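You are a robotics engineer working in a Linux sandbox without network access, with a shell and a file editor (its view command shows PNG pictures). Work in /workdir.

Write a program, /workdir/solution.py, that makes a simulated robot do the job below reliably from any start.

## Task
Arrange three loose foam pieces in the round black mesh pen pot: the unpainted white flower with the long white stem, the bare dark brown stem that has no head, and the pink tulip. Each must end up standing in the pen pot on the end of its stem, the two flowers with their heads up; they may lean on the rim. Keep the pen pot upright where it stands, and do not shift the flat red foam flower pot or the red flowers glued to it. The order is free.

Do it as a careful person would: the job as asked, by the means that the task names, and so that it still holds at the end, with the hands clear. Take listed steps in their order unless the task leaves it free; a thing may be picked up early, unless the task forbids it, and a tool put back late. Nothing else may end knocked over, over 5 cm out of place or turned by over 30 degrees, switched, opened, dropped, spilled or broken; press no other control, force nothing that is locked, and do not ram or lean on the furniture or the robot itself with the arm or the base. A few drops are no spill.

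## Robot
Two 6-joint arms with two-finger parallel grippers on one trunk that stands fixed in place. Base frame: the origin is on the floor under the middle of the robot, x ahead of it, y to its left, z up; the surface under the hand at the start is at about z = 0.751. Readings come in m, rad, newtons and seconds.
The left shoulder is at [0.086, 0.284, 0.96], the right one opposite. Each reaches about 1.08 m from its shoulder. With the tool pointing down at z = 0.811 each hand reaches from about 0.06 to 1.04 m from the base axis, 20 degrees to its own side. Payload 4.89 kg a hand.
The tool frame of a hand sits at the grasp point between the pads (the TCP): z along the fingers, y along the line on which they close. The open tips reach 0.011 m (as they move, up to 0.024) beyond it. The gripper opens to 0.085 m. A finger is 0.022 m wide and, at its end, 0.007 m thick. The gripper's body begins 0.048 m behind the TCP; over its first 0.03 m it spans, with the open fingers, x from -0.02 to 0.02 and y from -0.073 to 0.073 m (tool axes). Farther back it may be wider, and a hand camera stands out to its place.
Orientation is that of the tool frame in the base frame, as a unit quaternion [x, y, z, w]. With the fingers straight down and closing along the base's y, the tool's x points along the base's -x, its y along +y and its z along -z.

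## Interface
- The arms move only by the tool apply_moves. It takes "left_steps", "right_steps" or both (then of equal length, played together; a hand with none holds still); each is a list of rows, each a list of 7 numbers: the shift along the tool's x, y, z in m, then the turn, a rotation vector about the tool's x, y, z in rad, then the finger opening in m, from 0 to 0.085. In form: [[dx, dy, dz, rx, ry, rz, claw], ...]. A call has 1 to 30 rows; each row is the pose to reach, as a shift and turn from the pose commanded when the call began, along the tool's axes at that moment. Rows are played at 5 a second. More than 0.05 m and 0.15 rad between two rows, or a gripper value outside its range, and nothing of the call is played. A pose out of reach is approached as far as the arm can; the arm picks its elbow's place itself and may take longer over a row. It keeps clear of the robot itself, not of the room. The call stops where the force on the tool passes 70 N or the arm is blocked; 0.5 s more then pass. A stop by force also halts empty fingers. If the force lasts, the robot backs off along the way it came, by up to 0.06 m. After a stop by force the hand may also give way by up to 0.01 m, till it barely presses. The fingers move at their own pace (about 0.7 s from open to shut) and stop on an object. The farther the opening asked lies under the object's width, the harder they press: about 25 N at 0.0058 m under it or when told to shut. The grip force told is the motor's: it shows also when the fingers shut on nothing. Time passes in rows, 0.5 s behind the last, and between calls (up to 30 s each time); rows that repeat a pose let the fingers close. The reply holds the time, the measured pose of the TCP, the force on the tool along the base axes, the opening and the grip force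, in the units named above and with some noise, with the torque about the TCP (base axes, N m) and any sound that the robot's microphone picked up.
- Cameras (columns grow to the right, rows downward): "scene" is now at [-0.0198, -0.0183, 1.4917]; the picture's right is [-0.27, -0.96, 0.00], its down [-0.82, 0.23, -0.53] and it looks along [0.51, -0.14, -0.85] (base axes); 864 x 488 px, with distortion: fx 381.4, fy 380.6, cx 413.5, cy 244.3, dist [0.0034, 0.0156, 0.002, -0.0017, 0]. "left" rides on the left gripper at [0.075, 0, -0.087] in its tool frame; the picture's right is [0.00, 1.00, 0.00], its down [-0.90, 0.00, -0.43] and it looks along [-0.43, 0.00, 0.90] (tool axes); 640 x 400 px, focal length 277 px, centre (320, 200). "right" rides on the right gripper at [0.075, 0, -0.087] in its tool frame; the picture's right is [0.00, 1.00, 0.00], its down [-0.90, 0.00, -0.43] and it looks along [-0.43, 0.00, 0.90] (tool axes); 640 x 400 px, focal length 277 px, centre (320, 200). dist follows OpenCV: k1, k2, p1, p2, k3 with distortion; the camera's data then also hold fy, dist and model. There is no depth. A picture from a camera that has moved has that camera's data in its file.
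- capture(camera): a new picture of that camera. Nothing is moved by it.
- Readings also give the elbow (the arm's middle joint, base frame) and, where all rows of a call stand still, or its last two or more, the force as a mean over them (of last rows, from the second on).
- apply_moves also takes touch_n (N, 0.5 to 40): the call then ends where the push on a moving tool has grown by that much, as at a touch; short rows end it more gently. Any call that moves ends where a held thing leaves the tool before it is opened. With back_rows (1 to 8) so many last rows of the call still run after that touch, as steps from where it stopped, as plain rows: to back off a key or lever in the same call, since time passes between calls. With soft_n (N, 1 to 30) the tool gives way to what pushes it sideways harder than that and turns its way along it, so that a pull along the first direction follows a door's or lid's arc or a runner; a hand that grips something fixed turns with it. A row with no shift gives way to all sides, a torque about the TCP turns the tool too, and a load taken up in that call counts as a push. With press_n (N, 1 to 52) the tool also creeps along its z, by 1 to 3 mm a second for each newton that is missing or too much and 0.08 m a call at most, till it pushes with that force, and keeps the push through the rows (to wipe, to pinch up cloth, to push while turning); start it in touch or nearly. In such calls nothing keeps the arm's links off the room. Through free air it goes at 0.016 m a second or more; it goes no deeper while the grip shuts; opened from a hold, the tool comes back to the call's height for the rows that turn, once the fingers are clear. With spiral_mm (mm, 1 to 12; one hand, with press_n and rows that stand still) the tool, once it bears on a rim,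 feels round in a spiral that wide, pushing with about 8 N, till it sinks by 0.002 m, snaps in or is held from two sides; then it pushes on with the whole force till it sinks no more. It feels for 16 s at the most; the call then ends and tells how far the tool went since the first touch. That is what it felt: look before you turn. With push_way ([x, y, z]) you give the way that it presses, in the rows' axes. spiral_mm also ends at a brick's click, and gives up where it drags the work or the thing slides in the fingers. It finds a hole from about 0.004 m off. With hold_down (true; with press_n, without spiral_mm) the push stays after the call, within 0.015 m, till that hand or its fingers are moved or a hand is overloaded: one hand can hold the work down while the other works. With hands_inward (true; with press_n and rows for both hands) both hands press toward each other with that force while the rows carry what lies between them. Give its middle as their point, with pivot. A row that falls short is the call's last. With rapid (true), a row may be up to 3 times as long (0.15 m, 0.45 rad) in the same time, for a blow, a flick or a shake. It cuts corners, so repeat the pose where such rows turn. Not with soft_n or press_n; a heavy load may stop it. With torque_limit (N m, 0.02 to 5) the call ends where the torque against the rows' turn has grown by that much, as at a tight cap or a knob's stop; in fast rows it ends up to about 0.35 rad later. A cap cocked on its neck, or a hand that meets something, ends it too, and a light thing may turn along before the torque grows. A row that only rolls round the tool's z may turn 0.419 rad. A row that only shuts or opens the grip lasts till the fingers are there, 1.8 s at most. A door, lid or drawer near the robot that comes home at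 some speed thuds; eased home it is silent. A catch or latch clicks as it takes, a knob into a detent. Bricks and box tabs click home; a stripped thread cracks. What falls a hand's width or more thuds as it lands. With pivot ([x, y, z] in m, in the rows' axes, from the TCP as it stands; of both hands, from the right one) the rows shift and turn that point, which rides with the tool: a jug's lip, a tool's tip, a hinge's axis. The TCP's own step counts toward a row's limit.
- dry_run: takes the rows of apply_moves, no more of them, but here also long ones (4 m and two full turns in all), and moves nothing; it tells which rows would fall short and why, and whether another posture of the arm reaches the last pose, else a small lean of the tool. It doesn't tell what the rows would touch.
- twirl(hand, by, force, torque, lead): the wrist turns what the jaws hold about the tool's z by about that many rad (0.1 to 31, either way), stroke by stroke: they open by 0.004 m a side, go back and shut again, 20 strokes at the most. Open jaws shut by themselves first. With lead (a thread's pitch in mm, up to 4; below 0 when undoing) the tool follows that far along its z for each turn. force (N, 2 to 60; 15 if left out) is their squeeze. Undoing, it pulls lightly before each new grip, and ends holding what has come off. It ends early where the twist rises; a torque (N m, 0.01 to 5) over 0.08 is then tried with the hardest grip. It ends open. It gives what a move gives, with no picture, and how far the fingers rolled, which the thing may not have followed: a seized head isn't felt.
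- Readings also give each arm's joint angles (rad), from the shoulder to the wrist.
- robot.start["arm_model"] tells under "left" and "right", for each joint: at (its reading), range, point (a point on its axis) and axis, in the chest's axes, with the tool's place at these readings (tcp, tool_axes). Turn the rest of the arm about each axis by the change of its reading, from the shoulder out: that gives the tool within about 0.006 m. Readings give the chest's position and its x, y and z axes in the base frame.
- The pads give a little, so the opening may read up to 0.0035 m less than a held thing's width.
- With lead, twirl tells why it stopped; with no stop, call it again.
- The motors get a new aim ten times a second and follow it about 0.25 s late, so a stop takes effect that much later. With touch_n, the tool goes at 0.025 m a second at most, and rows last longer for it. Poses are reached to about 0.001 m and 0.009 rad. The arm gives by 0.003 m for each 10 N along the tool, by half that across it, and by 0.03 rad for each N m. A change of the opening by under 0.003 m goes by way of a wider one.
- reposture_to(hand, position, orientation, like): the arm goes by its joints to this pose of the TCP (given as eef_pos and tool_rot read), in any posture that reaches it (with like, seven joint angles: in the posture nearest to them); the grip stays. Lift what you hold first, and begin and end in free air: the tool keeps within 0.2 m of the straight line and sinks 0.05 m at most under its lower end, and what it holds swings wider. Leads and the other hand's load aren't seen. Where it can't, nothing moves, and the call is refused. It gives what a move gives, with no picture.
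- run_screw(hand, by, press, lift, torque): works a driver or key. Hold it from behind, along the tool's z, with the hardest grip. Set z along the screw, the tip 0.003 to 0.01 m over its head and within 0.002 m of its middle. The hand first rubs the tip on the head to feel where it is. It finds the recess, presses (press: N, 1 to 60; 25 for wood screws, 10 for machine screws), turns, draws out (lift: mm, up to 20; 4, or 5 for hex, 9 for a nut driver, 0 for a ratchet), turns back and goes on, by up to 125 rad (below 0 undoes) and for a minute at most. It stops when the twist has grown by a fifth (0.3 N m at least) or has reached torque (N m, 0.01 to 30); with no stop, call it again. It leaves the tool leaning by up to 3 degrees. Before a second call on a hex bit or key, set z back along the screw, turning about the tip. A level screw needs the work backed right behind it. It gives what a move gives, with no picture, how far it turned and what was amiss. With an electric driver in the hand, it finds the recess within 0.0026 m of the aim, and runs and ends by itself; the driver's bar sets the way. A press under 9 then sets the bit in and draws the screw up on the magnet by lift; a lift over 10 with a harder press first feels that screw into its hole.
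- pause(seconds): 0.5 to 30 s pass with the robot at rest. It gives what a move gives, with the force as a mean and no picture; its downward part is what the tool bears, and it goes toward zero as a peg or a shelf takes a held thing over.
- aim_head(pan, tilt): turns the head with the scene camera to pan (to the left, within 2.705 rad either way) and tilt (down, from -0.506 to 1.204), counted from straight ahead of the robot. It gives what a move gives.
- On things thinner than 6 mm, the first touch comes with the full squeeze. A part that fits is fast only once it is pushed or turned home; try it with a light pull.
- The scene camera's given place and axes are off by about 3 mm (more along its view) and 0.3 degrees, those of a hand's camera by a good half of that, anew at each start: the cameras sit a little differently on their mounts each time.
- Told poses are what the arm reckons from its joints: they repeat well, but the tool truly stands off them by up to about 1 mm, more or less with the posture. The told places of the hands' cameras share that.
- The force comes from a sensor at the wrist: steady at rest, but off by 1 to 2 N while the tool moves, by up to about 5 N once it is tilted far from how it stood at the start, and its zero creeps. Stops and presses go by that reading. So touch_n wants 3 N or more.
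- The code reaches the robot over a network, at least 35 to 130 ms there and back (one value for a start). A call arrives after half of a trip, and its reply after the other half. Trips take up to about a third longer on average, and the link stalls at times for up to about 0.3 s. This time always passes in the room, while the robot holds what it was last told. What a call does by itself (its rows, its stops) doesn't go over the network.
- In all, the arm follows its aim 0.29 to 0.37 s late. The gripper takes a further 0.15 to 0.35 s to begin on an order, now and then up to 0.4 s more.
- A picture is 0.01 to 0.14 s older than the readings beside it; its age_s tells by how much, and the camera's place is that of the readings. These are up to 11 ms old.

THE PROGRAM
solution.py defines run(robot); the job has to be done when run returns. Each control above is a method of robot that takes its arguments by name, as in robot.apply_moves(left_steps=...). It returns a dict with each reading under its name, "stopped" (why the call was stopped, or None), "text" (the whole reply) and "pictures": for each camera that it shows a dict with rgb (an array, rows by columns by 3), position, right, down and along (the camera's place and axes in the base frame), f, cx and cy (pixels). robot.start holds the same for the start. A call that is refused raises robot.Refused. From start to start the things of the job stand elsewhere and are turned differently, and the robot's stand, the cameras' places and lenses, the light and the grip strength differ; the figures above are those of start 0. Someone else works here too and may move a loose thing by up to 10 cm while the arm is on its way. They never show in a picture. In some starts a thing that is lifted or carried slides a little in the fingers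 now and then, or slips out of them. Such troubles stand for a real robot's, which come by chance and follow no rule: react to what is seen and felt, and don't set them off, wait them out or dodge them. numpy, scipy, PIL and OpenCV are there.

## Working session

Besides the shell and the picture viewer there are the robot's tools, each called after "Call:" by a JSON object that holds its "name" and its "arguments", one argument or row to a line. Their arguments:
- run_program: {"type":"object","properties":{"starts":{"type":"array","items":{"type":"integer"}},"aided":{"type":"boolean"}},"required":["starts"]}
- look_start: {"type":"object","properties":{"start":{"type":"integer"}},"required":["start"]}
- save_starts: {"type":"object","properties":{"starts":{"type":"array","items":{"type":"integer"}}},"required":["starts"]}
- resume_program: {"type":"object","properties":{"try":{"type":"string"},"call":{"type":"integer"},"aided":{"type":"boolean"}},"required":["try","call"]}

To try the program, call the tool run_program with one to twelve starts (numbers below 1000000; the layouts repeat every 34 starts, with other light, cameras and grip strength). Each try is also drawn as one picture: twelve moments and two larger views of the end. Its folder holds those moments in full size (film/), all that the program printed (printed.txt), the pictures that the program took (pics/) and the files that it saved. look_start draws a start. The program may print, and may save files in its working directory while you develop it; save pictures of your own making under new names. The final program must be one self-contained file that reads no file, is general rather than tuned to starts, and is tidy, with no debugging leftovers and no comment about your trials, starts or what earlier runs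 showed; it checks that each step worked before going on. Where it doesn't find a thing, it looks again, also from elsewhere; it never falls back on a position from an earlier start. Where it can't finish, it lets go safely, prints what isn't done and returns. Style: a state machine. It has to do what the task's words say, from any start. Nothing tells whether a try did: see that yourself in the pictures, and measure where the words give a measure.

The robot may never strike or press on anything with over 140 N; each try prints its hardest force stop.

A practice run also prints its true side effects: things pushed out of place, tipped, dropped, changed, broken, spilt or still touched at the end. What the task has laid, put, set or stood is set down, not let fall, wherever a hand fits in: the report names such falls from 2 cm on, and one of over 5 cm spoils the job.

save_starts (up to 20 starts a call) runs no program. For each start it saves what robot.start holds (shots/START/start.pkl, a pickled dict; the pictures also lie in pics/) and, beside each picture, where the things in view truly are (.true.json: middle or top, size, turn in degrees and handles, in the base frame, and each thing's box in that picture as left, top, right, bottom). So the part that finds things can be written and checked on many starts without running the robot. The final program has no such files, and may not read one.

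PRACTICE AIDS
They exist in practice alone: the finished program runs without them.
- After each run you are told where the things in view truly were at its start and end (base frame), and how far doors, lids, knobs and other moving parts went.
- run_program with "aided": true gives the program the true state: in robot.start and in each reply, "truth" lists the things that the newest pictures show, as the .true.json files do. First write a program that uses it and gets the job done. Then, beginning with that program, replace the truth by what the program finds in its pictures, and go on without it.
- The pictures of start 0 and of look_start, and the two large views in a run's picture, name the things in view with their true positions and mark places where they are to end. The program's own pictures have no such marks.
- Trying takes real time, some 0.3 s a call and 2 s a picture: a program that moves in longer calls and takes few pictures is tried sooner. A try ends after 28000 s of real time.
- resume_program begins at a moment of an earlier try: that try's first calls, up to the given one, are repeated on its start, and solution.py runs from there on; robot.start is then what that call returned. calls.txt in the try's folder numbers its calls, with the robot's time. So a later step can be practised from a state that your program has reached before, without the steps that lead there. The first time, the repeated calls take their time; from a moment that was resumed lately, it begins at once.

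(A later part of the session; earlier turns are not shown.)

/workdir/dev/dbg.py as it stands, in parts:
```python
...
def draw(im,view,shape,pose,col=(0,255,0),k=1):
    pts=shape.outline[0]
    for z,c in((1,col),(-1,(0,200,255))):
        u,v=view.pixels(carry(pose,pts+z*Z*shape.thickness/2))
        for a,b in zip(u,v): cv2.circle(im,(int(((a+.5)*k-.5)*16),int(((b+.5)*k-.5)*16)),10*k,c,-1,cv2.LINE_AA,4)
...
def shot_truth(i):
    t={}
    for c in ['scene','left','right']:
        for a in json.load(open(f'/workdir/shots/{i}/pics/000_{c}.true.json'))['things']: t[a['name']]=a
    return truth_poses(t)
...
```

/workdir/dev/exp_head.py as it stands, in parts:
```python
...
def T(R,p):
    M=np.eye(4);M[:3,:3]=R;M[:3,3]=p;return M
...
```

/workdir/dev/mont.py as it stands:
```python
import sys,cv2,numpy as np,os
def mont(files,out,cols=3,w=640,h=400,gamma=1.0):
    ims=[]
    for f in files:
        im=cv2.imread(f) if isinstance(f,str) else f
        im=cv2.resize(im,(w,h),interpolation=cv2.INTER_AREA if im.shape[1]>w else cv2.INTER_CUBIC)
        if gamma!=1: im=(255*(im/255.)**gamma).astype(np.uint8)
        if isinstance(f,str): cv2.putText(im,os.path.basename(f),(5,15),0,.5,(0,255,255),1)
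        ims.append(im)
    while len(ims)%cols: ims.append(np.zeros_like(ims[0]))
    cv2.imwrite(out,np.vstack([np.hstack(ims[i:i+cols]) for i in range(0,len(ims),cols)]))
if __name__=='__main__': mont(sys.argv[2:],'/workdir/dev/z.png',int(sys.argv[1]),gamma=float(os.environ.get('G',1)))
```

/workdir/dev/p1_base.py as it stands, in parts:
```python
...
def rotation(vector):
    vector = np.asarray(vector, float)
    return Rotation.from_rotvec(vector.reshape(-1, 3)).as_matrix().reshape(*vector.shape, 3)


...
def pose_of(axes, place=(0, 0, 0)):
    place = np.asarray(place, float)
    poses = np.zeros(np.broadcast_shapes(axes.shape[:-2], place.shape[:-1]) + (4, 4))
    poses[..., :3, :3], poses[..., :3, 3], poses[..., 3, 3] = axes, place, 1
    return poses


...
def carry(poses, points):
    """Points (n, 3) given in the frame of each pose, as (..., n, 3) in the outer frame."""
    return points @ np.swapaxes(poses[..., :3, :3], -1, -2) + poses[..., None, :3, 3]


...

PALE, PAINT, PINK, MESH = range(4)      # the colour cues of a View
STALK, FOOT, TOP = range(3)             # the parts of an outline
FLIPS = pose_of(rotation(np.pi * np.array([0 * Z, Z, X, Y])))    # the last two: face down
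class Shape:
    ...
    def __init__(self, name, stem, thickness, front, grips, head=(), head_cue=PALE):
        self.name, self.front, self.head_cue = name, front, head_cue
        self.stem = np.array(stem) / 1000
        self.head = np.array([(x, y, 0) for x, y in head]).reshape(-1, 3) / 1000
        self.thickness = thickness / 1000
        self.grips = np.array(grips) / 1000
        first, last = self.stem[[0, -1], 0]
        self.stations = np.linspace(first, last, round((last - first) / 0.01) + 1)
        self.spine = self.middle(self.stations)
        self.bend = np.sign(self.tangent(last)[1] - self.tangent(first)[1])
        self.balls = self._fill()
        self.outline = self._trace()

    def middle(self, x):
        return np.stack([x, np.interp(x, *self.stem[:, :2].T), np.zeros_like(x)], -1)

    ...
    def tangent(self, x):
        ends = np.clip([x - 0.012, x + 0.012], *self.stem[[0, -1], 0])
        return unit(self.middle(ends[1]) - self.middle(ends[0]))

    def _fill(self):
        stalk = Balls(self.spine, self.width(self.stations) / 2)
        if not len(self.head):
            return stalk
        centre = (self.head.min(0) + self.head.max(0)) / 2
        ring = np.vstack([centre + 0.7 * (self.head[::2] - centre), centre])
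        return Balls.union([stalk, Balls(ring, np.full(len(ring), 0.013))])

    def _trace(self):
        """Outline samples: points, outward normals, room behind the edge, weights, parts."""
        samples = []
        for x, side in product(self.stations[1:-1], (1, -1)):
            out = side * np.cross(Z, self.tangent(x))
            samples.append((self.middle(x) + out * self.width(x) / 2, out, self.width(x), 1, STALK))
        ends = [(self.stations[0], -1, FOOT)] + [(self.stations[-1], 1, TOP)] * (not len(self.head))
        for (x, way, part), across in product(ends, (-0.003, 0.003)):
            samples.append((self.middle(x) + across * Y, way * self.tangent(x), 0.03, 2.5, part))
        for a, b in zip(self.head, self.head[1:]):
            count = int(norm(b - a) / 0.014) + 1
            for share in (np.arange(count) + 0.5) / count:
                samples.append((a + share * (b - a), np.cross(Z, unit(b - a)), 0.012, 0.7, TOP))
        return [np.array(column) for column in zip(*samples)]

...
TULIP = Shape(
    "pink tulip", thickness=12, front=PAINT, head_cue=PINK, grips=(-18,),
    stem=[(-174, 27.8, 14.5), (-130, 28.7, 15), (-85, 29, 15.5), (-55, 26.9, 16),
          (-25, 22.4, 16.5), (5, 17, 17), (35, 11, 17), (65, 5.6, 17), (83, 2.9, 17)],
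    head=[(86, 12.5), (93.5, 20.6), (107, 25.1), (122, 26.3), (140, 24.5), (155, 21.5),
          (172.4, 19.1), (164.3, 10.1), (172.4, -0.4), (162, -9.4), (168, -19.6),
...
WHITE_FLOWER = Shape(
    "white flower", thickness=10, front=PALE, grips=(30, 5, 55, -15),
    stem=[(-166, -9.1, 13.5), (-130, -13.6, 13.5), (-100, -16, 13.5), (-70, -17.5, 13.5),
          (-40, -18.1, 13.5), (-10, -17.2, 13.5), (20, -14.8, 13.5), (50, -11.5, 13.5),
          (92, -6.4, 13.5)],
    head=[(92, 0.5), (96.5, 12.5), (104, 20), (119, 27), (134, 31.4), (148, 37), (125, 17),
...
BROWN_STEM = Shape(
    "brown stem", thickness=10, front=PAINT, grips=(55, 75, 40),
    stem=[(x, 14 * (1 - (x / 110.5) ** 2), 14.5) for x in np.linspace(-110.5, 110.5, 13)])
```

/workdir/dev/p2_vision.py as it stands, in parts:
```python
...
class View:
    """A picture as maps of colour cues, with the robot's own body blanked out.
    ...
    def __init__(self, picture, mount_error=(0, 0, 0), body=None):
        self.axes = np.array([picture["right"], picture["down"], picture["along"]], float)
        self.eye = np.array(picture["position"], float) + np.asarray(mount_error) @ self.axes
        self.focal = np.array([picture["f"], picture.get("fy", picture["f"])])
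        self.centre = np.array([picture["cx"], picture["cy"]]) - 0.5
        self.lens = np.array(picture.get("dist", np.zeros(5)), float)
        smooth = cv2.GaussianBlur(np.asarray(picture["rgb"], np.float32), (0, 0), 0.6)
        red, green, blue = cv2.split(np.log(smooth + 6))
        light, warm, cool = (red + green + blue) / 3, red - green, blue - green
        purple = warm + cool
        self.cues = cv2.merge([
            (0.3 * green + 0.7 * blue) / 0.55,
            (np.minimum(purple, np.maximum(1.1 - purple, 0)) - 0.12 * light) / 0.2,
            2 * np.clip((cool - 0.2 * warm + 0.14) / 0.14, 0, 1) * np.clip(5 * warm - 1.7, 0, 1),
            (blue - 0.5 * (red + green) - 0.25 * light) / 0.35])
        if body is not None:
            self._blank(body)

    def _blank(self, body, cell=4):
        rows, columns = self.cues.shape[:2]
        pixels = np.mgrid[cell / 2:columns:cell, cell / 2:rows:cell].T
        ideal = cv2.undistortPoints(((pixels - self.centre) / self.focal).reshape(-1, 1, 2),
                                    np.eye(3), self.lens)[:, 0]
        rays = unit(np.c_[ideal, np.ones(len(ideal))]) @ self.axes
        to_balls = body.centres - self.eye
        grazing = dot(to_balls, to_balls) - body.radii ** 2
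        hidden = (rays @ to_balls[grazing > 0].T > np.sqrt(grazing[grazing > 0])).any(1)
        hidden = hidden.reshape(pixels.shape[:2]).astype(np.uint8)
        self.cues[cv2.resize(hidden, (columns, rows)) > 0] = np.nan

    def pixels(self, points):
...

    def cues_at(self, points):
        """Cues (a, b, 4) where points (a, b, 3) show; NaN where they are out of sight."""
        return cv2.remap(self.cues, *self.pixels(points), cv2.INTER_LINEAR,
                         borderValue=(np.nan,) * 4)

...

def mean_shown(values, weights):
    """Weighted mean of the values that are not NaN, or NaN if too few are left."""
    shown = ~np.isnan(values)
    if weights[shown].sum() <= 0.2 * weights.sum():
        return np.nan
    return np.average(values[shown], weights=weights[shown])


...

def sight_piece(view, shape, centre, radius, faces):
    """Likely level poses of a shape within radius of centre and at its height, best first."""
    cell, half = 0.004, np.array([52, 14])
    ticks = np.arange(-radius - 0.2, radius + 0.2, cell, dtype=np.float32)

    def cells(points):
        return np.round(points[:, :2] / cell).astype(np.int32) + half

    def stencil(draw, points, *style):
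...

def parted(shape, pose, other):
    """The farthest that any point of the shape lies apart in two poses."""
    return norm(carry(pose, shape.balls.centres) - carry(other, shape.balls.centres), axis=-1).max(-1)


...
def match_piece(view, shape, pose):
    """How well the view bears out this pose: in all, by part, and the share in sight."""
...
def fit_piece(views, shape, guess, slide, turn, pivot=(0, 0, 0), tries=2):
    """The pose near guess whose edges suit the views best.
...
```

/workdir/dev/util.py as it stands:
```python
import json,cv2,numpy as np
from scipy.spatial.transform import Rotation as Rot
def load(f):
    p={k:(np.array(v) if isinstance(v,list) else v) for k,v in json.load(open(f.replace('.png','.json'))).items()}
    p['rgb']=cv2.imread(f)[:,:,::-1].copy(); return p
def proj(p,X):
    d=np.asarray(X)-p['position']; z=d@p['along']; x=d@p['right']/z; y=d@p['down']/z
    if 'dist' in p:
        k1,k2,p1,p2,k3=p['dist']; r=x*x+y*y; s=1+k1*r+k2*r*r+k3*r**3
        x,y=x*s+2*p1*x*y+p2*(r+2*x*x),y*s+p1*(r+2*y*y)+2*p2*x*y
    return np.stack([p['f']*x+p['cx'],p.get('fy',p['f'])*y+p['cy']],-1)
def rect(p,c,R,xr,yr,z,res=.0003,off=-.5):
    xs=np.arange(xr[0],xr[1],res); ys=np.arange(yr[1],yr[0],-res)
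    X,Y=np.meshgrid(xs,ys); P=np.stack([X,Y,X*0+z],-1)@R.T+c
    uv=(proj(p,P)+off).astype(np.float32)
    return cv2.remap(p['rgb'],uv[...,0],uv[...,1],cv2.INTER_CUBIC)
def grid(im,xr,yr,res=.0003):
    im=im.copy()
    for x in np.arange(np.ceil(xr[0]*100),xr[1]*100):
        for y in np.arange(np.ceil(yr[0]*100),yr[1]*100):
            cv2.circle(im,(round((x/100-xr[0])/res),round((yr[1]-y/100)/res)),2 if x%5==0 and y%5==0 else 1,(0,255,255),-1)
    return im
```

View /workdir/dev/z.png

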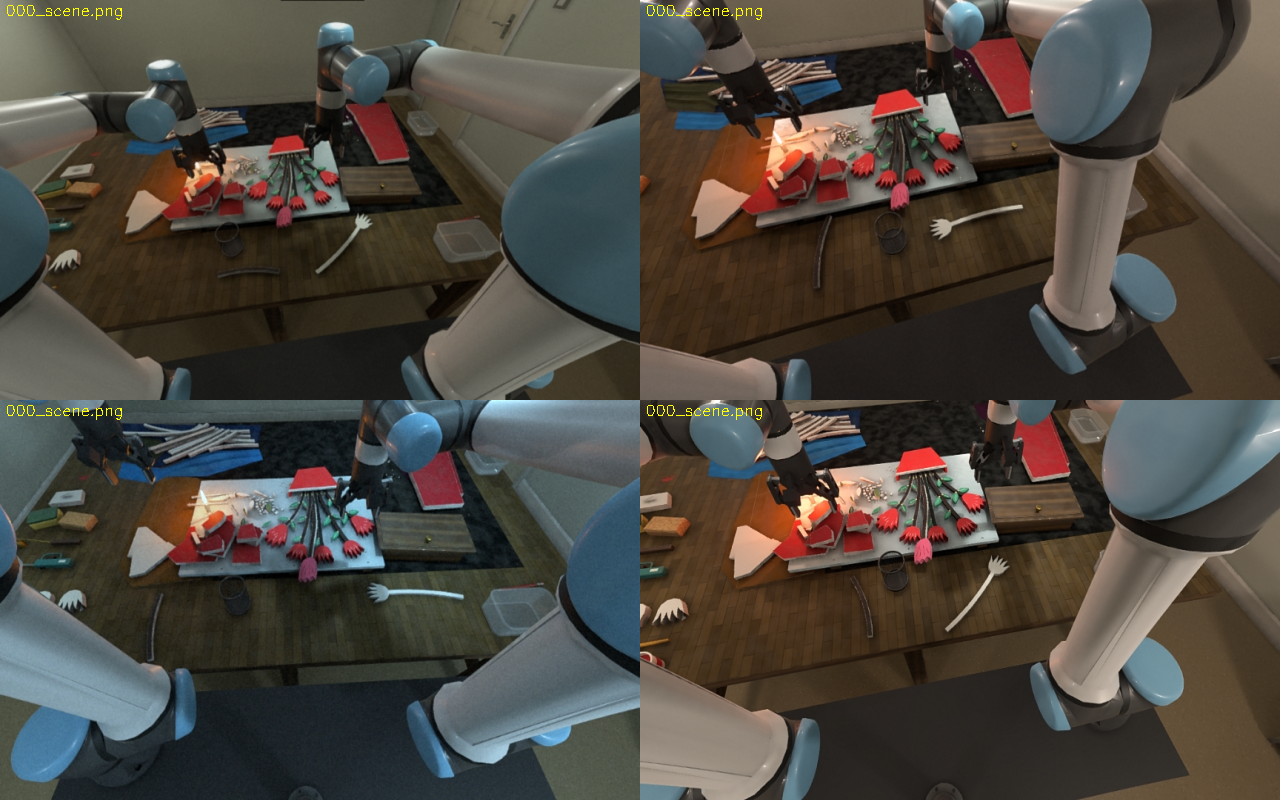

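```bash
cd /workdir/dev; cat > t6.py <<'E'
from dbg import *
ims=[]
for i in [2,17,20,5]:
    p=load(f'../shots/{i}/pics/000_scene.png');v=View(p)
    xs=np.arange(1.1,.1,-.003);ys=np.arange(.7,-.6,-.003)
    g=np.stack(np.meshgrid(xs,ys,.76,indexing='ij'),-1)[:,:,0]
    c=v.cues_at(g);rgb=cv2.remap(p['rgb'],*v.pixels(g),cv2.INTER_LINEAR)
    f=lambda a,lo,hi:cv2.cvtColor((np.clip((np.nan_to_num(a)-lo)/(hi-lo),0,1)*255).astype(np.uint8),cv2.COLOR_GRAY2BGR)
    ims.append(np.hstack([(255*(rgb[...,::-1]/255)**.7).astype(np.uint8),f(c[...,PAINT],-4.5,0),f(c[...,MESH],-5,-2),f(c[...,PINK],0,2)]))
cv2.imwrite('z.png',np.vstack(ims))
for i in range(34):
    p=load(f'../shots/{i}/pics/000_scene.png');v=View(p);T=shot_truth(i)
    def col(pts):
        c=cv2.remap(p['rgb'].astype(np.float32),*v.pixels(pts[None]),cv2.INTER_LINEAR)[0];l=np.log(np.median(c,0)+6);return np.array([l.mean(),l[0]-l[1],l[2]-l[1]]).round(2)
    s=BROWN_STEM;print(i,'stem',col(carry(T[s],s.spine+.005*Z)),'wood',col(carry(T[s],np.r_[s.spine+.03*Y,s.spine-.03*Y])),'tulstem',col(carry(T[TULIP],TULIP.spine+.006*Z)),'head',col(carry(T[TULIP],TULIP.balls.centres[-8:]+.006*Z)),'white',col(carry(T[WHITE_FLOWER],WHITE_FLOWER.spine+.005*Z)))
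E
python3 t6.py
```

```text
0 stem [ 3.7   0.22 -0.18] wood [ 3.77  0.29 -0.47] tulstem [ 3.93  0.21 -0.13] head [4.65 0.79 0.2 ] white [ 5.41 -0.01 -0.05]
1 stem [ 3.98  0.21 -0.19] wood [ 4.08  0.27 -0.49] tulstem [ 4.2   0.21 -0.15] head [4.91 0.78 0.17] white [ 5.18  0.03 -0.11]
2 stem [ 3.81  0.15 -0.23] wood [ 3.52  0.2  -0.51] tulstem [ 3.98  0.12 -0.11] head [4.48 0.8  0.18] white [ 4.75 -0.   -0.11]
3 stem [ 3.85  0.21 -0.15] wood [ 3.86  0.26 -0.41] tulstem [ 4.1   0.1  -0.05] head [4.74 0.75 0.22] white [ 4.89 -0.01 -0.08]
4 stem [ 3.48  0.25 -0.24] wood [ 3.55  0.3  -0.52] tulstem [ 3.61  0.19 -0.21] head [4.38 0.79 0.15] white [ 4.88 -0.   -0.12]
5 stem [ 4.35  0.17 -0.15] wood [ 3.94  0.34 -0.5 ] tulstem [ 4.04  0.24 -0.18] head [4.9  0.81 0.18] white [ 4.75  0.08 -0.13]
6 stem [ 3.95  0.21 -0.19] wood [ 3.72  0.26 -0.43] tulstem [ 4.13  0.12 -0.07] head [4.52 0.83 0.2 ] white [ 4.95  0.01 -0.07]
7 stem [ 4.04  0.28 -0.36] wood [ 3.87  0.3  -0.46] tulstem [ 4.15  0.2  -0.11] head [4.97 0.76 0.2 ] white [ 5.15  0.03 -0.09]
8 stem [ 3.63  0.23 -0.2 ] wood [ 3.7   0.32 -0.41] tulstem [ 3.82  0.22 -0.06] head [4.46 0.84 0.25] white [ 5.    0.03 -0.04]
9 stem [ 4.15  0.06 -0.07] wood [ 3.81  0.19 -0.36] tulstem [ 3.97  0.06 -0.02] head [4.68 0.71 0.27] white [ 5.23 -0.08  0.  ]
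10 stem [ 3.88  0.14 -0.12] wood [ 3.69  0.27 -0.44] tulstem [ 3.94  0.16 -0.11] head [4.69 0.81 0.23] white [ 5.17 -0.02 -0.05]
11 stem [ 3.61  0.23 -0.28] wood [ 3.42  0.28 -0.45] tulstem [ 3.72  0.21 -0.1 ] head [4.61 0.79 0.22] white [ 4.65  0.04 -0.12]
12 stem [ 3.88  0.2  -0.28] wood [ 3.68  0.28 -0.37] tulstem [ 3.9   0.19 -0.08] head [4.84 0.78 0.27] white [ 5.18 -0.03 -0.03]
13 stem [ 4.08  0.25 -0.19] wood [ 3.85  0.3  -0.4 ] tulstem [ 3.98  0.25 -0.1 ] head [4.97 0.8  0.25] white [ 5.18  0.01 -0.05]
14 stem [ 3.62  0.16 -0.13] wood [ 3.69  0.23 -0.44] tulstem [ 4.09  0.1  -0.06] head [4.76 0.73 0.22] white [ 5.07 -0.04 -0.06]
15 stem [ 3.63  0.17 -0.15] wood [ 3.77  0.25 -0.41] tulstem [ 4.36  0.04 -0.07] head [4.66 0.77 0.24] white [ 5.41 -0.04 -0.02]
16 stem [ 3.9   0.18 -0.14] wood [ 3.66  0.27 -0.41] tulstem [ 3.76  0.16 -0.02] head [4.55 0.77 0.29] white [ 5.02 -0.04  0.01]
17 stem [ 3.58  0.36 -0.48] wood [ 3.39  0.38 -0.49] tulstem [ 4.04  0.16 -0.11] head [4.75 0.79 0.14] white [ 5.03  0.05 -0.1 ]
18 stem [ 3.5   0.21 -0.27] wood [ 3.63  0.26 -0.55] tulstem [ 4.1   0.08 -0.12] head [4.38 0.78 0.1 ] white [ 5.27 -0.01 -0.11]
19 stem [ 3.96  0.11 -0.14] wood [ 3.85  0.18 -0.41] tulstem [ 4.01  0.13 -0.05] head [4.72 0.71 0.25] white [ 5.09 -0.05 -0.04]
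20 stem [3.58 0.01 0.  ] wood [ 3.73  0.09 -0.3 ] tulstem [ 3.83 -0.06  0.05] head [4.53 0.61 0.35] white [ 5.39 -0.21  0.07]
21 stem [ 3.91  0.13 -0.18] wood [ 3.66  0.19 -0.43] tulstem [ 3.9   0.13 -0.06] head [4.72 0.75 0.25] white [ 5.21 -0.07 -0.03]
22 stem [ 3.52  0.24 -0.24] wood [ 3.7   0.29 -0.53] tulstem [ 3.87  0.18 -0.14] head [4.46 0.83 0.18] white [ 4.95  0.03 -0.11]
23 stem [ 4.45  0.04 -0.1 ] wood [ 3.76  0.24 -0.48] tulstem [ 3.86  0.18 -0.13] head [4.44 0.8  0.19] white [ 5.3  -0.04 -0.05]
24 stem [ 4.13  0.17 -0.09] wood [ 4.02  0.24 -0.33] tulstem [ 4.16  0.14 -0.06] head [4.92 0.75 0.23] white [ 4.61  0.02 -0.06]
25 stem [ 3.87  0.19 -0.19] wood [ 3.78  0.26 -0.44] tulstem [ 4.14  0.1  -0.08] head [4.81 0.75 0.18] white [ 5.04  0.02 -0.09]
26 stem [ 3.93  0.2  -0.22] wood [ 4.09  0.27 -0.36] tulstem [ 4.37  0.11 -0.07] head [4.82 0.72 0.19] white [ 5.08  0.02 -0.07]
27 stem [ 3.95  0.16 -0.15] wood [ 3.77  0.29 -0.5 ] tulstem [ 3.88  0.23 -0.16] head [4.49 0.78 0.16] white [ 5.1   0.01 -0.09]
28 stem [ 4.03  0.29 -0.26] wood [ 4.14  0.31 -0.47] tulstem [ 4.59  0.16 -0.17] head [4.88 0.77 0.11] white [ 5.11  0.08 -0.15]
29 stem [ 3.59  0.3  -0.2 ] wood [ 3.73  0.33 -0.51] tulstem [ 3.86  0.23 -0.19] head [4.54 0.81 0.16] white [ 4.87  0.07 -0.13]
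30 stem [ 3.63  0.27 -0.19] wood [ 3.63  0.31 -0.53] tulstem [ 4.11  0.15 -0.1 ] head [4.5  0.76 0.15] white [ 4.18  0.08 -0.17]
31 stem [ 3.88  0.37 -0.33] wood [ 3.84  0.37 -0.55] tulstem [ 4.89  0.04 -0.15] head [4.57 0.84 0.1 ] white [ 4.76  0.1  -0.2 ]
32 stem [ 4.    0.14 -0.14] wood [ 3.8   0.28 -0.47] tulstem [ 4.07  0.09 -0.1 ] head [4.53 0.81 0.16] white [ 4.88  0.01 -0.11]
33 stem [ 3.79  0.2  -0.22] wood [ 3.69  0.31 -0.51] tulstem [ 3.87  0.23 -0.21] head [4.73 0.84 0.17] white [ 5.02  0.03 -0.12]
```

View /workdir/dev/z.png

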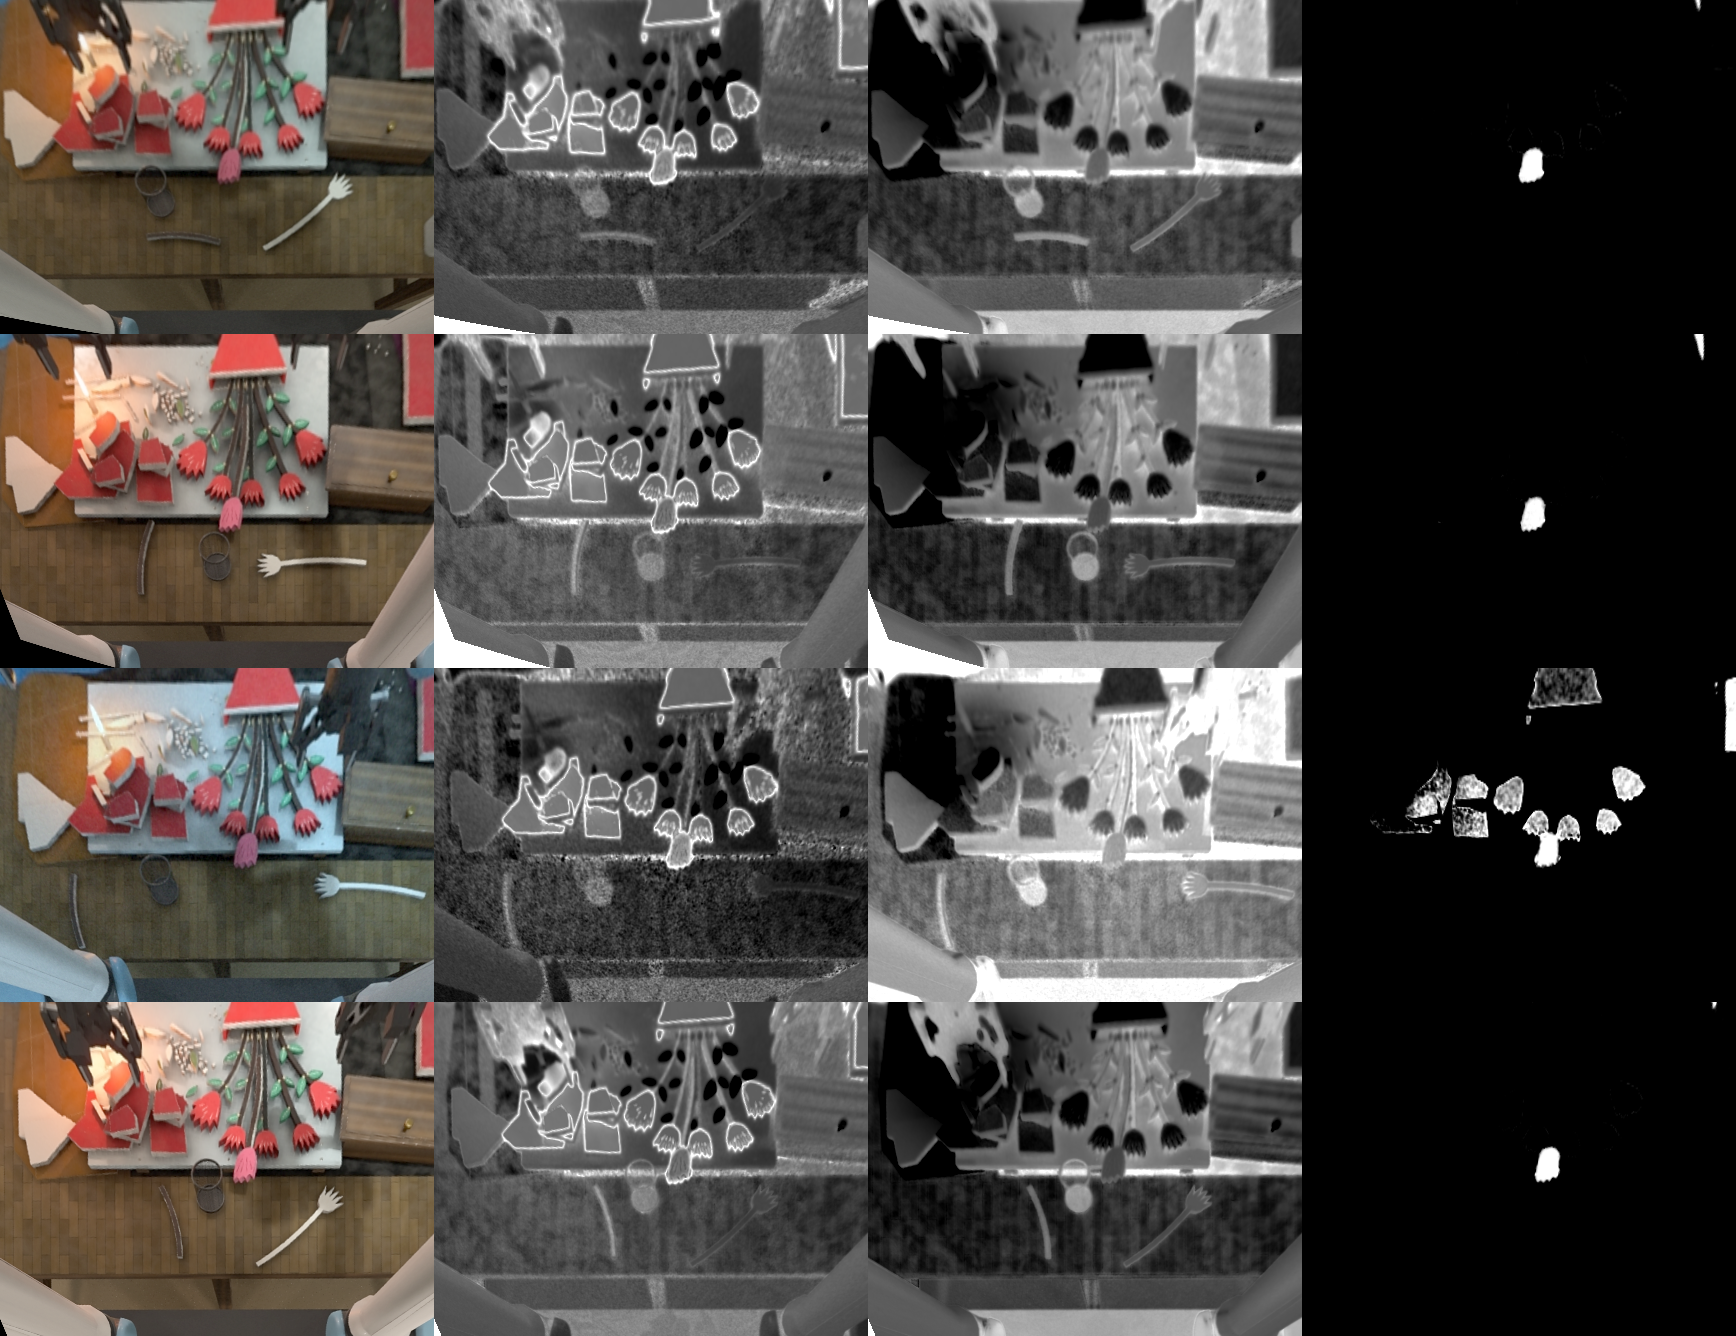

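```bash
cd /workdir/dev; python3 - <<'E'
s=open('p1_base.py').read()
s=s.replace("PALE, PAINT, PINK, MESH = range(4)      # the colour cues of a View\nSTALK, FOOT, TOP = range(3)             # the parts of an outline",
"PALE, PAINT, PINK, MESH, WOOD = range(5)    # the colour cues of a View\nSTALK, FOOT, TOP = range(3)                 # the parts of an outline")
open('p1_base.py','w').write(s)
s=open('p2_vision.py').read()
a=s.index("        purple = warm + cool");b=s.index("        if body is not None:")
s=s[:a]+'''        yellow = warm / 2 - cool
        self.cues = np.stack([
            (0.3 * green + 0.7 * blue) / 0.55,
            (np.minimum(warm + cool, 0.12) - 0.12 * light - 0.15 * np.maximum(warm, 0.45)) / 0.2,
            np.maximum(cool - 0.2 * warm + 0.14, 0) * np.clip(5 * warm - 1.7, 0, 1) / 0.09,
            (-yellow - 0.25 * light) / 0.35,
            np.clip((yellow - 0.15) / 0.2, 0, 1) * (warm < 0.55)])
        self.cues[:, [0, -1]] = np.nan
'''+s[b:]
s=s.replace("rows, columns = self.cues.shape[:2]","rows, columns = self.cues.shape[1:]").replace("self.cues[cv2.resize(hidden","self.cues[:, cv2.resize(hidden")
a=s.index("    def cues_at");b=s.index("def mean_shown")
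s=s[:a]+'''    def cue_at(self, points, cue):
        """The cue (one, or one a column) where points (a, b, 3) show; NaN out of sight."""
        rows, columns = self.cues.shape[1:]
        u, v = self.pixels(points)
        v = np.clip(v, 0, rows - 1) + np.asarray(cue, np.float32) * np.float32(rows)
        return cv2.remap(self.cues.reshape(-1, columns), u, v, cv2.INTER_LINEAR, borderValue=np.nan)

    def contrast(self, poses, inner, outer, cues):
        """For each pose and pair, from -1 to 1: is the cue stronger at the inner point?"""
        return np.tanh(self.cue_at(carry(poses, inner), cues) - self.cue_at(carry(poses, outer), cues))


'''+s[b:]
a=s.index("def sight_piece");b=s.index("def parted")
s=s[:a]+'''def sight_piece(view, shape, centre, radius, flip):
    """Likely level poses of a shape within radius of centre and at its height, best first."""
    cell, half = 0.004, np.array([52, 14])
    ticks = np.arange(-radius - 0.2, radius + 0.2, cell)
    within = np.hypot(*np.meshgrid(ticks, ticks)) < radius

    def stencil(draw, points, *style):
        cells = np.round(carry(flip, points)[:, :2] / cell).astype(np.int32) + half
        return draw(np.zeros(2 * half[::-1] + 1, np.float32), [cells], *style)

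    line = stencil(cv2.polylines, shape.spine, False, 1)
    beyond = sum(stencil(cv2.polylines, shape.middle(x) + np.outer((0.008, 0.03), way), False, 1)
                 for x, way, _ in shape.ends)
    stalk = (line - 2 * beyond) / line.sum()
    if len(shape.head):
        head = stencil(cv2.fillPoly, shape.head, 1)
        ring = cv2.dilate(head, np.ones((5, 5))) - head
        blob = head / head.sum() - ring / ring.sum()

    found = []
    for yaw in np.radians(np.arange(0, 180, 2.5)):
        axes = rotation(yaw * Z)
        grid = centre + ticks[None, :, None] * axes[:, 0] + ticks[:, None, None] * axes[:, 1]
        strip, wood, bloom = (view.cue_at(grid, cue) for cue in
                              (shape.front if flip[2, 2] > 0 else PALE, WOOD, shape.head_cue))
        ridge = np.tanh(strip - np.maximum(np.roll(strip, 4, 0), np.roll(strip, -4, 0)))
        ridge *= 0.4 + 0.6 * np.minimum(np.roll(wood, 6, 0), np.roll(wood, -6, 0))
        ridge = np.maximum(np.nan_to_num(ridge), 0)
        bloom[np.isnan(bloom)] = np.nansum(bloom) / max(np.isfinite(bloom).sum(), 1)
        for way, turned in ((1, FLIPS[0]), (-1, FLIPS[1])):
            response = cv2.filter2D(ridge, -1, stalk[::way, ::way])
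            if len(shape.head):
                headed = np.tanh(0.5 * cv2.filter2D(bloom, -1, blob[::way, ::way]))
                response = (response + 0.3) * np.maximum(headed, 0) ** 2
            _, peak, _, (column, row) = cv2.minMaxLoc(response * within)
            found.append((peak, pose_of(axes, grid[row, column]) @ turned @ flip))

    found.sort(key=lambda entry: -entry[0])
    best = []
    for peak, pose in found:
        if peak > max(0.03, 0.6 * found[0][0]) and all(parted(shape, pose, b) > 0.03 for b in best):
            best.append(pose)
    return best[:5]


'''+s[b:]
open('p2_vision.py','w').write(s)
s=open('p1_base.py').read()
s=s.replace("        self.balls = self._fill()","""        self.ends = [(first, -self.tangent(first), FOOT)]
        if not len(head):
            self.ends.append((last, self.tangent(last), TOP))
        self.balls = self._fill()""")
s=s.replace("""        ends = [(self.stations[0], -1, FOOT)] + [(self.stations[-1], 1, TOP)] * (not len(self.head))
        for (x, way, part), across in product(ends, (-0.003, 0.003)):
            samples.append((self.middle(x) + across * Y, way * self.tangent(x), 0.03, 2.5, part))""","""        for (x, way, part), across in product(self.ends, (-0.003, 0.003)):
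            samples.append((self.middle(x) + across * Y, way, 0.03, 2.5, part))""")
open('p1_base.py','w').write(s)
E
cat > t5.py <<'E'
from dbg import *
for i in range(int(sys.argv[1]),34,2):
    T=shot_truth(i);p=load(f'../shots/{i}/pics/000_scene.png');v=View(p);s=f'{i} ';t=time.time()
    for sh,z in((TULIP,.8),(WHITE_FLOWER,.757),(BROWN_STEM,.757)):
        t=time.time();c=sight_piece(v,sh,np.array([.5,0,z]),.65,FLIPS[0]);t=time.time()-t
        c=[fit_piece([v],sh,a,(.005,.004,.0),(.3*(sh is TULIP),0,.04),tries=1) for a in c]
        s+=f" | {sh.name[:5]} "+' '.join(f"{min(parted(sh,a@f,T[sh]) for f in [FLIPS[0],FLIPS[3]])*1000:.0f}:{match_piece(v,sh,a).parts.round(2)}" for a in c)
    print(s,f'{t:.1f}s',flush=True)
E
export OMP_NUM_THREADS=1 OPENBLAS_NUM_THREADS=1; python3 t5.py 0 > a.txt 2>&1 & python3 t5.py 1 > b.txt 2>&1; wait; cat a.txt b.txt
```

```text
0  | pink  8:[0.57 0.05 0.74] 369:[0.53 0.16 0.13] 267:[0.05 0.14 0.62] 56:[-0.02  0.35  0.76] 316:[0.55 0.64 0.09] | white 3:[0.93 0.95 0.59] | brown 3:[0.69 0.69 0.62] 36:[0.64 0.06 0.28] 795:[0.37 0.46 0.25] 778:[0.32 0.32 0.13] 46:[0.58 0.02 0.3 ] 1.8s
2  | pink  8:[ 0.42 -0.02  0.73] 516:[0.13 0.22 0.32] 526:[0.08 0.14 0.88] 539:[0.07 0.22 0.94] 517:[0.15 0.31 0.56] | white 4:[0.98 0.96 0.74] | brown 11:[0.48 0.34 0.5 ] 23:[0.46 0.13 0.12] 231:[0.32 0.56 0.06] 35:[0.43 0.19 0.3 ] 262:[0.33 0.29 0.36] 1.8s
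4  | pink  10:[ 0.45 -0.    0.69] 75:[0.04 0.92 0.6 ] 273:[0.07 0.19 0.54] 262:[0.12 0.13 0.6 ] 261:[ 0.08 -0.06  0.57] | white 2:[0.97 0.96 0.65] | brown 7:[0.57 0.68 0.75] 68:[0.43 0.01 0.16] 35:[ 0.5  -0.01  0.04] 378:[0.38 0.35 0.33] 411:[ 0.37 -0.21  0.18] 1.9s
6  | pink  9:[0.6  0.4  0.71] 305:[0.56 0.06 0.11] 501:[0.03 0.38 0.43] 60:[-0.03  0.77  0.74] 369:[ 0.47 -0.12  0.23] | white 6:[0.97 0.94 0.64] | brown 7:[0.67 0.74 0.48] 7:[0.67 0.7  0.52] 36:[0.59 0.03 0.87] 39:[ 0.32  0.36 -0.  ] 472:[0.33 0.16 0.07] 1.8s
8  | pink  10:[0.54 0.12 0.74] 590:[0.07 0.12 0.77] 552:[0.05 0.21 0.75] 527:[0.1  0.34 0.49] 583:[0.06 0.16 0.31] | white 5:[0.95 0.79 0.58] | brown 15:[0.58 0.09 0.73] 444:[0.44 0.1  0.41] 62:[0.54 0.13 0.23] 72:[0.39 0.1  0.08] 644:[0.38 0.33 0.27] 1.8s
10  | pink  8:[0.54 0.23 0.72] 359:[0.45 0.22 0.3 ] 307:[ 0.49 -0.    0.16] 263:[ 0.08 -0.1   0.7 ] 90:[0.11 0.91 0.6 ] | white 4:[0.96 0.91 0.66] | brown 8:[0.63 0.67 0.63] 30:[0.59 0.11 0.08] 28:[0.57 0.17 0.09] 59:[0.39 0.33 0.25] 48:[0.35 0.24 0.27] 1.8s
12  | pink  7:[0.57 0.07 0.76] 363:[0.53 0.53 0.35] 308:[0.59 0.21 0.17] 264:[ 0.07 -0.09  0.66] 274:[0.03 0.05 0.55] | white 4:[0.98 0.97 0.83] | brown 11:[0.56 0.6  0.56] 428:[0.39 0.25 0.24] 349:[ 0.35 -0.05  0.15] 391:[0.38 0.31 0.06] 40:[0.48 0.17 0.12] 1.8s
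14  | pink  10:[0.53 0.03 0.75] 370:[0.39 0.3  0.22] 309:[ 0.55 -0.2   0.13] 51:[0.09 0.18 0.8 ] 274:[ 0.03 -0.04  0.63] | white 7:[0.94 0.89 0.58] | brown 4:[0.67 0.54 0.63] 29:[0.62 0.04 0.12] 32:[ 0.59  0.08 -0.06] 564:[0.34 0.36 0.16] 599:[0.28 0.37 0.1 ] 1.8s
16  | pink  8:[0.6  0.46 0.82] 365:[0.47 0.3  0.28] 316:[0.51 0.32 0.17] 597:[0.06 0.11 0.78] 273:[ 0.15 -0.22  0.61] | white 2:[0.99 0.95 0.44] | brown 7:[0.61 0.67 0.68] 22:[ 0.57  0.06 -0.02] 52:[ 0.47  0.36 -0.12] 364:[ 0.41 -0.    0.6 ] 332:[ 0.36  0.35 -0.3 ] 1.8s
18  | pink  17:[0.43 0.38 0.67] 251:[0.08 0.17 0.46] 261:[ 0.1  -0.22  0.5 ] 268:[0.05 0.04 0.37] 67:[0.03 0.87 0.52] | white 10:[0.97 0.98 0.66] | brown 3:[0.64 0.43 0.62] 53:[0.4  0.3  0.27] 15:[0.61 0.41 0.26] 41:[0.52 0.35 0.21] 47:[0.35 0.25 0.19] 1.8s
20  | pink  7:[0.47 0.38 0.85] 296:[0.41 0.59 0.17] 367:[0.42 0.51 0.18] 88:[0.1  0.95 0.72] 268:[ 0.07 -0.15  0.62] | white 2:[0.93 0.97 0.6 ] | brown 2:[0.61 0.5  0.61] 29:[0.53 0.03 0.27] 20:[0.56 0.18 0.32] 71:[ 0.44  0.06 -0.51] 75:[ 0.32 -0.16  0.41] 1.9s
22  | pink  9:[0.56 0.03 0.74] 267:[ 0.08 -0.13  0.57] 51:[0.12 0.19 0.76] 265:[ 0.04 -0.11  0.62] 275:[ 0.03 -0.15  0.6 ] | white 4:[0.98 0.89 0.73] | brown 4:[0.75 0.71 0.75] 7:[0.74 0.6  0.54] 17:[0.73 0.29 0.31] 37:[0.42 0.34 0.32] 57:[0.43 0.35 0.27] 1.8s
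24  | pink  11:[0.48 0.09 0.74] 306:[0.59 0.44 0.13] 370:[0.49 0.33 0.06] 72:[-0.02  0.9   0.71] 290:[ 0.08 -0.01  0.39] | white 10:[0.97 0.93 0.63] | brown 614:[0.32 0.37 0.4 ] 759:[0.29 0.31 0.39] 595:[0.3  0.26 0.06] 3:[0.45 0.48 0.48] 719:[0.31 0.36 0.31] 1.8s
26  | pink  10:[0.53 0.2  0.82] 259:[ 0.05 -0.08  0.68] 363:[0.54 0.13 0.13] 67:[0.01 0.96 0.7 ] 266:[ 0.05 -0.01  0.65] | white 7:[0.97 0.99 0.63] | brown 12:[0.49 0.33 0.58] 826:[0.41 0.25 0.46] 350:[0.38 0.21 0.09] 820:[ 0.42  0.3  -0.17] 806:[ 0.41  0.57 -0.03] 1.7s
28  | pink  14:[ 0.52 -0.45  0.66] 493:[0.03 0.41 0.54] 493:[0.08 0.33 0.19] 498:[0.09 0.52 0.24] 509:[0.07 0.01 0.14] | white 9:[0.98 0.93 0.76] | brown 5:[0.38 0.38 0.43] 904:[0.37 0.33 0.01] 808:[0.37 0.42 0.41] 440:[0.35 0.21 0.68] 846:[0.38 0.32 0.07] 1.7s
30  | pink  524:[0.13 0.43 0.35] 533:[-0.04  0.39  0.42] 546:[0.12 0.7  0.31] 541:[0.09 0.5  0.23] 547:[0.13 0.71 0.29] | white 8:[0.98 0.76 0.79] | brown 498:[0.43 0.28 0.67] 10:[0.55 0.62 0.49] 561:[0.45 0.29 0.53] 459:[0.35 0.29 0.11] 478:[0.41 0.04 0.26] 1.7s
32  | pink  11:[0.44 0.11 0.66] 266:[0.03 0.08 0.61] 296:[0.57 0.37 0.05] 261:[ 0.09 -0.1   0.57] 48:[0.05 0.03 0.65] | white 3:[0.97 0.96 0.57] | brown 11:[0.52 0.29 0.68] 27:[0.47 0.01 0.12] 54:[ 0.39  0.11 -0.01] 569:[0.32 0.42 0.16] 839:[0.38 0.26 0.17] 1.6s
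1  | pink  9:[0.47 0.07 0.71] 93:[0.11 0.88 0.53] 271:[ 0.09 -0.12  0.58] 271:[0.12 0.37 0.46] 263:[ 0.06 -0.06  0.57] | white 6:[0.99 0.97 0.77] | brown 4:[0.52 0.54 0.53] 673:[0.37 0.16 0.02] 577:[0.33 0.25 0.03] 653:[0.37 0.35 0.08] 588:[0.34 0.11 0.07] 1.8s
3  | pink  18:[0.42 0.32 0.75] 362:[ 0.49 -0.2   0.37] 266:[0.02 0.1  0.7 ] 302:[ 0.52 -0.06  0.08] 264:[ 0.07 -0.01  0.71] | white 6:[0.99 0.96 0.78] | brown 5:[0.53 0.54 0.64] 34:[0.48 0.25 0.11] 562:[0.38 0.27 0.34] 49:[0.44 0.06 0.31] 616:[0.35 0.45 0.24] 1.8s
5  | pink  13:[ 0.54 -0.07  0.75] 256:[0.06 0.06 0.63] 57:[ 0.03 -0.17  0.75] 101:[0.13 0.81 0.55] 268:[0.03 0.17 0.6 ] | white 9:[0.98 0.92 0.81] | brown 10:[0.62 0.66 0.58] 29:[0.57 0.06 0.01] 57:[0.48 0.88 0.06] 54:[0.36 0.26 0.87] 29:[ 0.36  0.12 -0.48] 1.8s
7  | pink  507:[0.13 0.73 0.54] 11:[ 0.5  -0.21  0.78] 581:[0.06 0.02 0.68] 525:[-0.04  0.28  0.69] 554:[0.01 0.2  0.82] | white 8:[0.98 0.69 0.69] | brown 12:[0.63 0.59 0.59] 43:[ 0.51 -0.15 -0.05] 682:[0.41 0.2  0.07] 663:[0.38 0.4  0.05] 33:[0.56 0.19 0.08] 1.7s
9  | pink  362:[ 0.53 -0.12  0.36] 303:[0.52 0.01 0.17] 8:[0.48 0.31 0.75] 37:[0.04 0.77 0.74] 91:[0.17 0.82 0.72] | white 4:[0.95 0.86 0.6 ] | brown 12:[0.57 0.7  0.55] 63:[0.44 0.03 0.76] 18:[0.54 0.16 0.3 ] 47:[ 0.33 -0.01  0.13] 1.8s
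11  | pink  11:[0.52 0.16 0.79] 371:[0.5  0.54 0.26] 315:[ 0.53 -0.02  0.18] 273:[ 0.15 -0.17  0.61] 268:[0.07 0.   0.72] | white 6:[0.96 0.97 0.6 ] | brown 9:[0.69 0.7  0.8 ] 308:[ 0.4  -0.06  0.8 ] 273:[0.36 0.28 0.17] 276:[ 0.36  0.05 -0.27] 33:[0.62 0.25 0.17] 1.7s
13  | pink  9:[0.57 0.06 0.78] 314:[0.59 0.21 0.19] 364:[ 0.44 -0.27  0.38] 60:[0.01 0.15 0.76] 42:[0.05 0.56 0.73] | white 4:[0.97 0.94 0.6 ] | brown 7:[0.57 0.49 0.72] 383:[0.41 0.64 0.12] 51:[ 0.46  0.17 -0.09] 48:[0.48 0.18 0.11] 48:[0.31 0.51 0.21] 1.7s
15  | pink  10:[0.64 0.3  0.82] 317:[0.59 0.42 0.15] 92:[0.09 0.91 0.68] 365:[ 0.47 -0.03  0.2 ] 268:[0.07 0.02 0.62] | white 9:[0.93 0.95 0.62] | brown 5:[0.67 0.68 0.66] 34:[0.6  0.06 0.13] 427:[0.35 0.2  0.14] 375:[0.37 0.4  0.3 ] 37:[0.56 0.05 0.07] 1.8s
17  | pink  547:[0.06 0.13 0.66] 554:[-0.01  0.24  0.77] 567:[0.07 0.48 0.48] 573:[ 0.09 -0.    0.28] 565:[0.02 0.15 0.75] | white 10:[0.97 0.91 0.63] | brown 14:[0.58 0.44 0.64] 313:[0.45 0.11 0.56] 452:[0.39 0.5  0.01] 442:[0.43 0.63 0.28] 532:[0.4  0.09 0.39] 1.9s
19  | pink  9:[0.59 0.36 0.77] 614:[0.04 0.1  0.69] 363:[0.44 0.04 0.34] 591:[0.05 0.06 0.72] 526:[0.05 0.28 0.61] | white 5:[0.98 0.94 0.69] | brown 7:[0.67 0.64 0.62] 18:[0.63 0.24 0.18] 46:[0.55 0.1  0.01] 58:[0.51 0.15 0.08] 74:[0.34 0.28 0.21] 1.9s
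21  | pink  9:[0.59 0.2  0.78] 310:[0.6  0.17 0.16] 366:[0.43 0.03 0.26] 78:[0.02 0.98 0.62] 265:[ 0.07 -0.05  0.66] | white 6:[0.98 0.88 0.75] | brown 7:[0.71 0.71 0.73] 36:[0.62 0.09 0.02] 38:[ 0.6  -0.    0.22] 48:[0.36 0.55 0.15] 41:[0.33 0.05 0.16] 1.7s
23  | pink  13:[0.48 0.11 0.76] 260:[ 0.09 -0.21  0.65] 262:[0.06 0.19 0.54] 256:[0.06 0.15 0.65] 360:[0.47 0.37 0.15] | white 3:[0.97 1.   0.75] | brown 14:[0.62 0.5  0.63] 44:[0.51 0.22 0.03] 28:[0.56 0.09 0.31] 48:[0.34 0.19 0.09] 69:[0.38 0.07 0.36] 1.7s
25  | pink  10:[0.51 0.22 0.72] 375:[0.48 0.07 0.05] 302:[0.5  0.24 0.09] 277:[ 0.1  -0.09  0.59] 78:[0.01 0.96 0.55] | white 4:[0.98 0.93 0.73] | brown 9:[0.56 0.64 0.66] 711:[0.36 0.41 0.23] 44:[0.44 0.17 0.09] 605:[ 0.3   0.3  -0.04] 268:[0.32 0.22 0.48] 1.8s
27  | pink  638:[-0.01  0.72  0.68] 553:[0.03 0.34 0.77] 597:[0.31 0.37 0.63] 531:[0.03 0.3  0.7 ] 530:[0.05 0.23 0.38] | white 5:[0.98 0.96 0.72] | brown 10:[0.65 0.76 0.43] 39:[0.56 0.21 0.1 ] 813:[ 0.37  0.16 -0.37] 765:[0.35 0.36 0.15] 47:[0.34 0.32 0.17] 1.6s
29  | pink  602:[0.07 0.05 0.65] 577:[0.02 0.13 0.57] 532:[0.07 0.3  0.51] 546:[0.03 0.23 0.58] 549:[0.13 0.15 0.34] | white 4:[0.98 0.99 0.67] | brown 5:[0.58 0.65 0.7 ] 38:[0.48 0.15 0.03] 32:[0.51 0.08 0.08] 494:[0.42 0.53 0.33] 694:[0.38 0.34 0.45] 1.7s
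31  | pink  501:[0.12 0.11 0.5 ] 526:[-0.02  0.24  0.54] 512:[0.03 0.35 0.51] 549:[0.04 0.29 0.7 ] 506:[0.08 0.58 0.23] | white 11:[0.97 0.97 0.64] | brown 7:[0.56 0.36 0.71] 12:[0.54 0.32 0.37] 38:[0.43 0.18 0.34] 641:[0.36 0.13 0.12] 583:[0.33 0.42 0.23] 1.6s
33  | pink  11:[0.53 0.11 0.76] 262:[0.11 0.06 0.63] 54:[-0.03  0.3   0.73] 260:[0.05 0.02 0.6 ] 278:[0.03 0.14 0.47] | white 4:[0.98 0.95 0.73] | brown 7:[0.65 0.7  0.64] 23:[ 0.6  -0.02  0.16] 41:[0.57 0.15 0.08] 51:[0.38 0.3  0.2 ] 54:[0.52 0.15 0.15] 1.6s
```

```bash
cd /workdir/dev; cat > t6.py <<'E'
from dbg import *
for i in [2,7,8,17,19,20,27,28,29,30,31,9]:
    p=load(f'../shots/{i}/pics/000_scene.png');v=View(p)
    m=(np.nan_to_num(v.cues[PINK])>.8).astype(np.uint8)
    n,l,st,c=cv2.connectedComponentsWithStats(m)
    L=np.log(p['rgb']+6.)
    s=f'{i} '
    for k in np.argsort(-st[1:,4])[:3]+1:
        a=np.median(L[l==k],0);s+=f' | {st[k,4]} {c[k].round()} {np.array([a.mean(),a[0]-a[1],a[2]-a[1]]).round(2)}'
    r=(L[...,0]-L[...,1]>.7)&(m==0);a=np.median(L[r],0)
    print(s,'red',np.array([a.mean(),a[0]-a[1],a[2]-a[1]]).round(2))
E
python3 t6.py
```

```text
2  | 449 [383. 264.] [4.45 0.76 0.16] | 188 [478. 151.] [3.2  0.68 0.42] red [ 4.11  1.13 -0.02]
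7  | 758 [537.  82.] [3.47 0.72 0.44] | 569 [429. 221.] [4.94 0.76 0.19] | 3 [626. 124.] [4.33 0.58 0.06] red [ 4.3   1.14 -0.1 ]
8  | 1027 [546.  78.] [3.35 0.72 0.49] | 770 [413. 233.] [4.4  0.81 0.22] | 6 [511. 187.] [3.17 0.89 0.14] red [4.14 1.14 0.  ]
17  | 673 [350. 239.] [4.76 0.8  0.15] | 656 [446.  79.] [3.45 0.78 0.42] | 3 [526.  98.] [4.5  0.58 0.08] red [ 4.24  1.14 -0.11]
19  | 766 [489.  97.] [3.55 0.61 0.51] | 724 [379. 253.] [4.66 0.7  0.24] | 326 [569. 156.] [4.41 1.2  0.18] red [4.33 1.1  0.04]
20  | 3076 [593.  99.] [4.34 0.94 0.22] | 1315 [417. 196.] [4.32 0.71 0.21] | 527 [374. 165.] [4.53 0.94 0.14] red [ 4.14  1.13 -0.07]
27  | 579 [444. 247.] [4.57 0.76 0.16] | 217 [595. 142.] [3.46 0.67 0.44] | 1 [600. 122.] [4.42 0.5  0.07] red [ 4.27  1.14 -0.06]
28  | 621 [769. 202.] [3.71 0.76 0.38] | 467 [559. 253.] [4.93 0.79 0.11] red [ 4.52  1.14 -0.06]
29  | 586 [476. 185.] [4.51 0.82 0.15] | 420 [660.  84.] [3.47 0.74 0.41] | 1 [366.  13.] [2.28 0.49 0.12] red [ 4.25  1.18 -0.04]
30  | 599 [450. 222.] [4.49 0.82 0.17] | 191 [589. 111.] [3.34 0.72 0.46] red [ 4.25  1.13 -0.06]
31  | 1111 [841. 163.] [3.38 0.79 0.37] | 450 [583. 246.] [4.63 0.84 0.1 ] | 5 [564. 252.] [4.44 0.88 0.11] red [ 4.22  0.99 -0.55]
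9  | 2082 [567. 150.] [4.37 1.09 0.18] | 658 [422. 250.] [4.63 0.69 0.26] | 39 [531. 145.] [3.27 0.49 0.49] red [ 4.26  1.12 -0.02]
```

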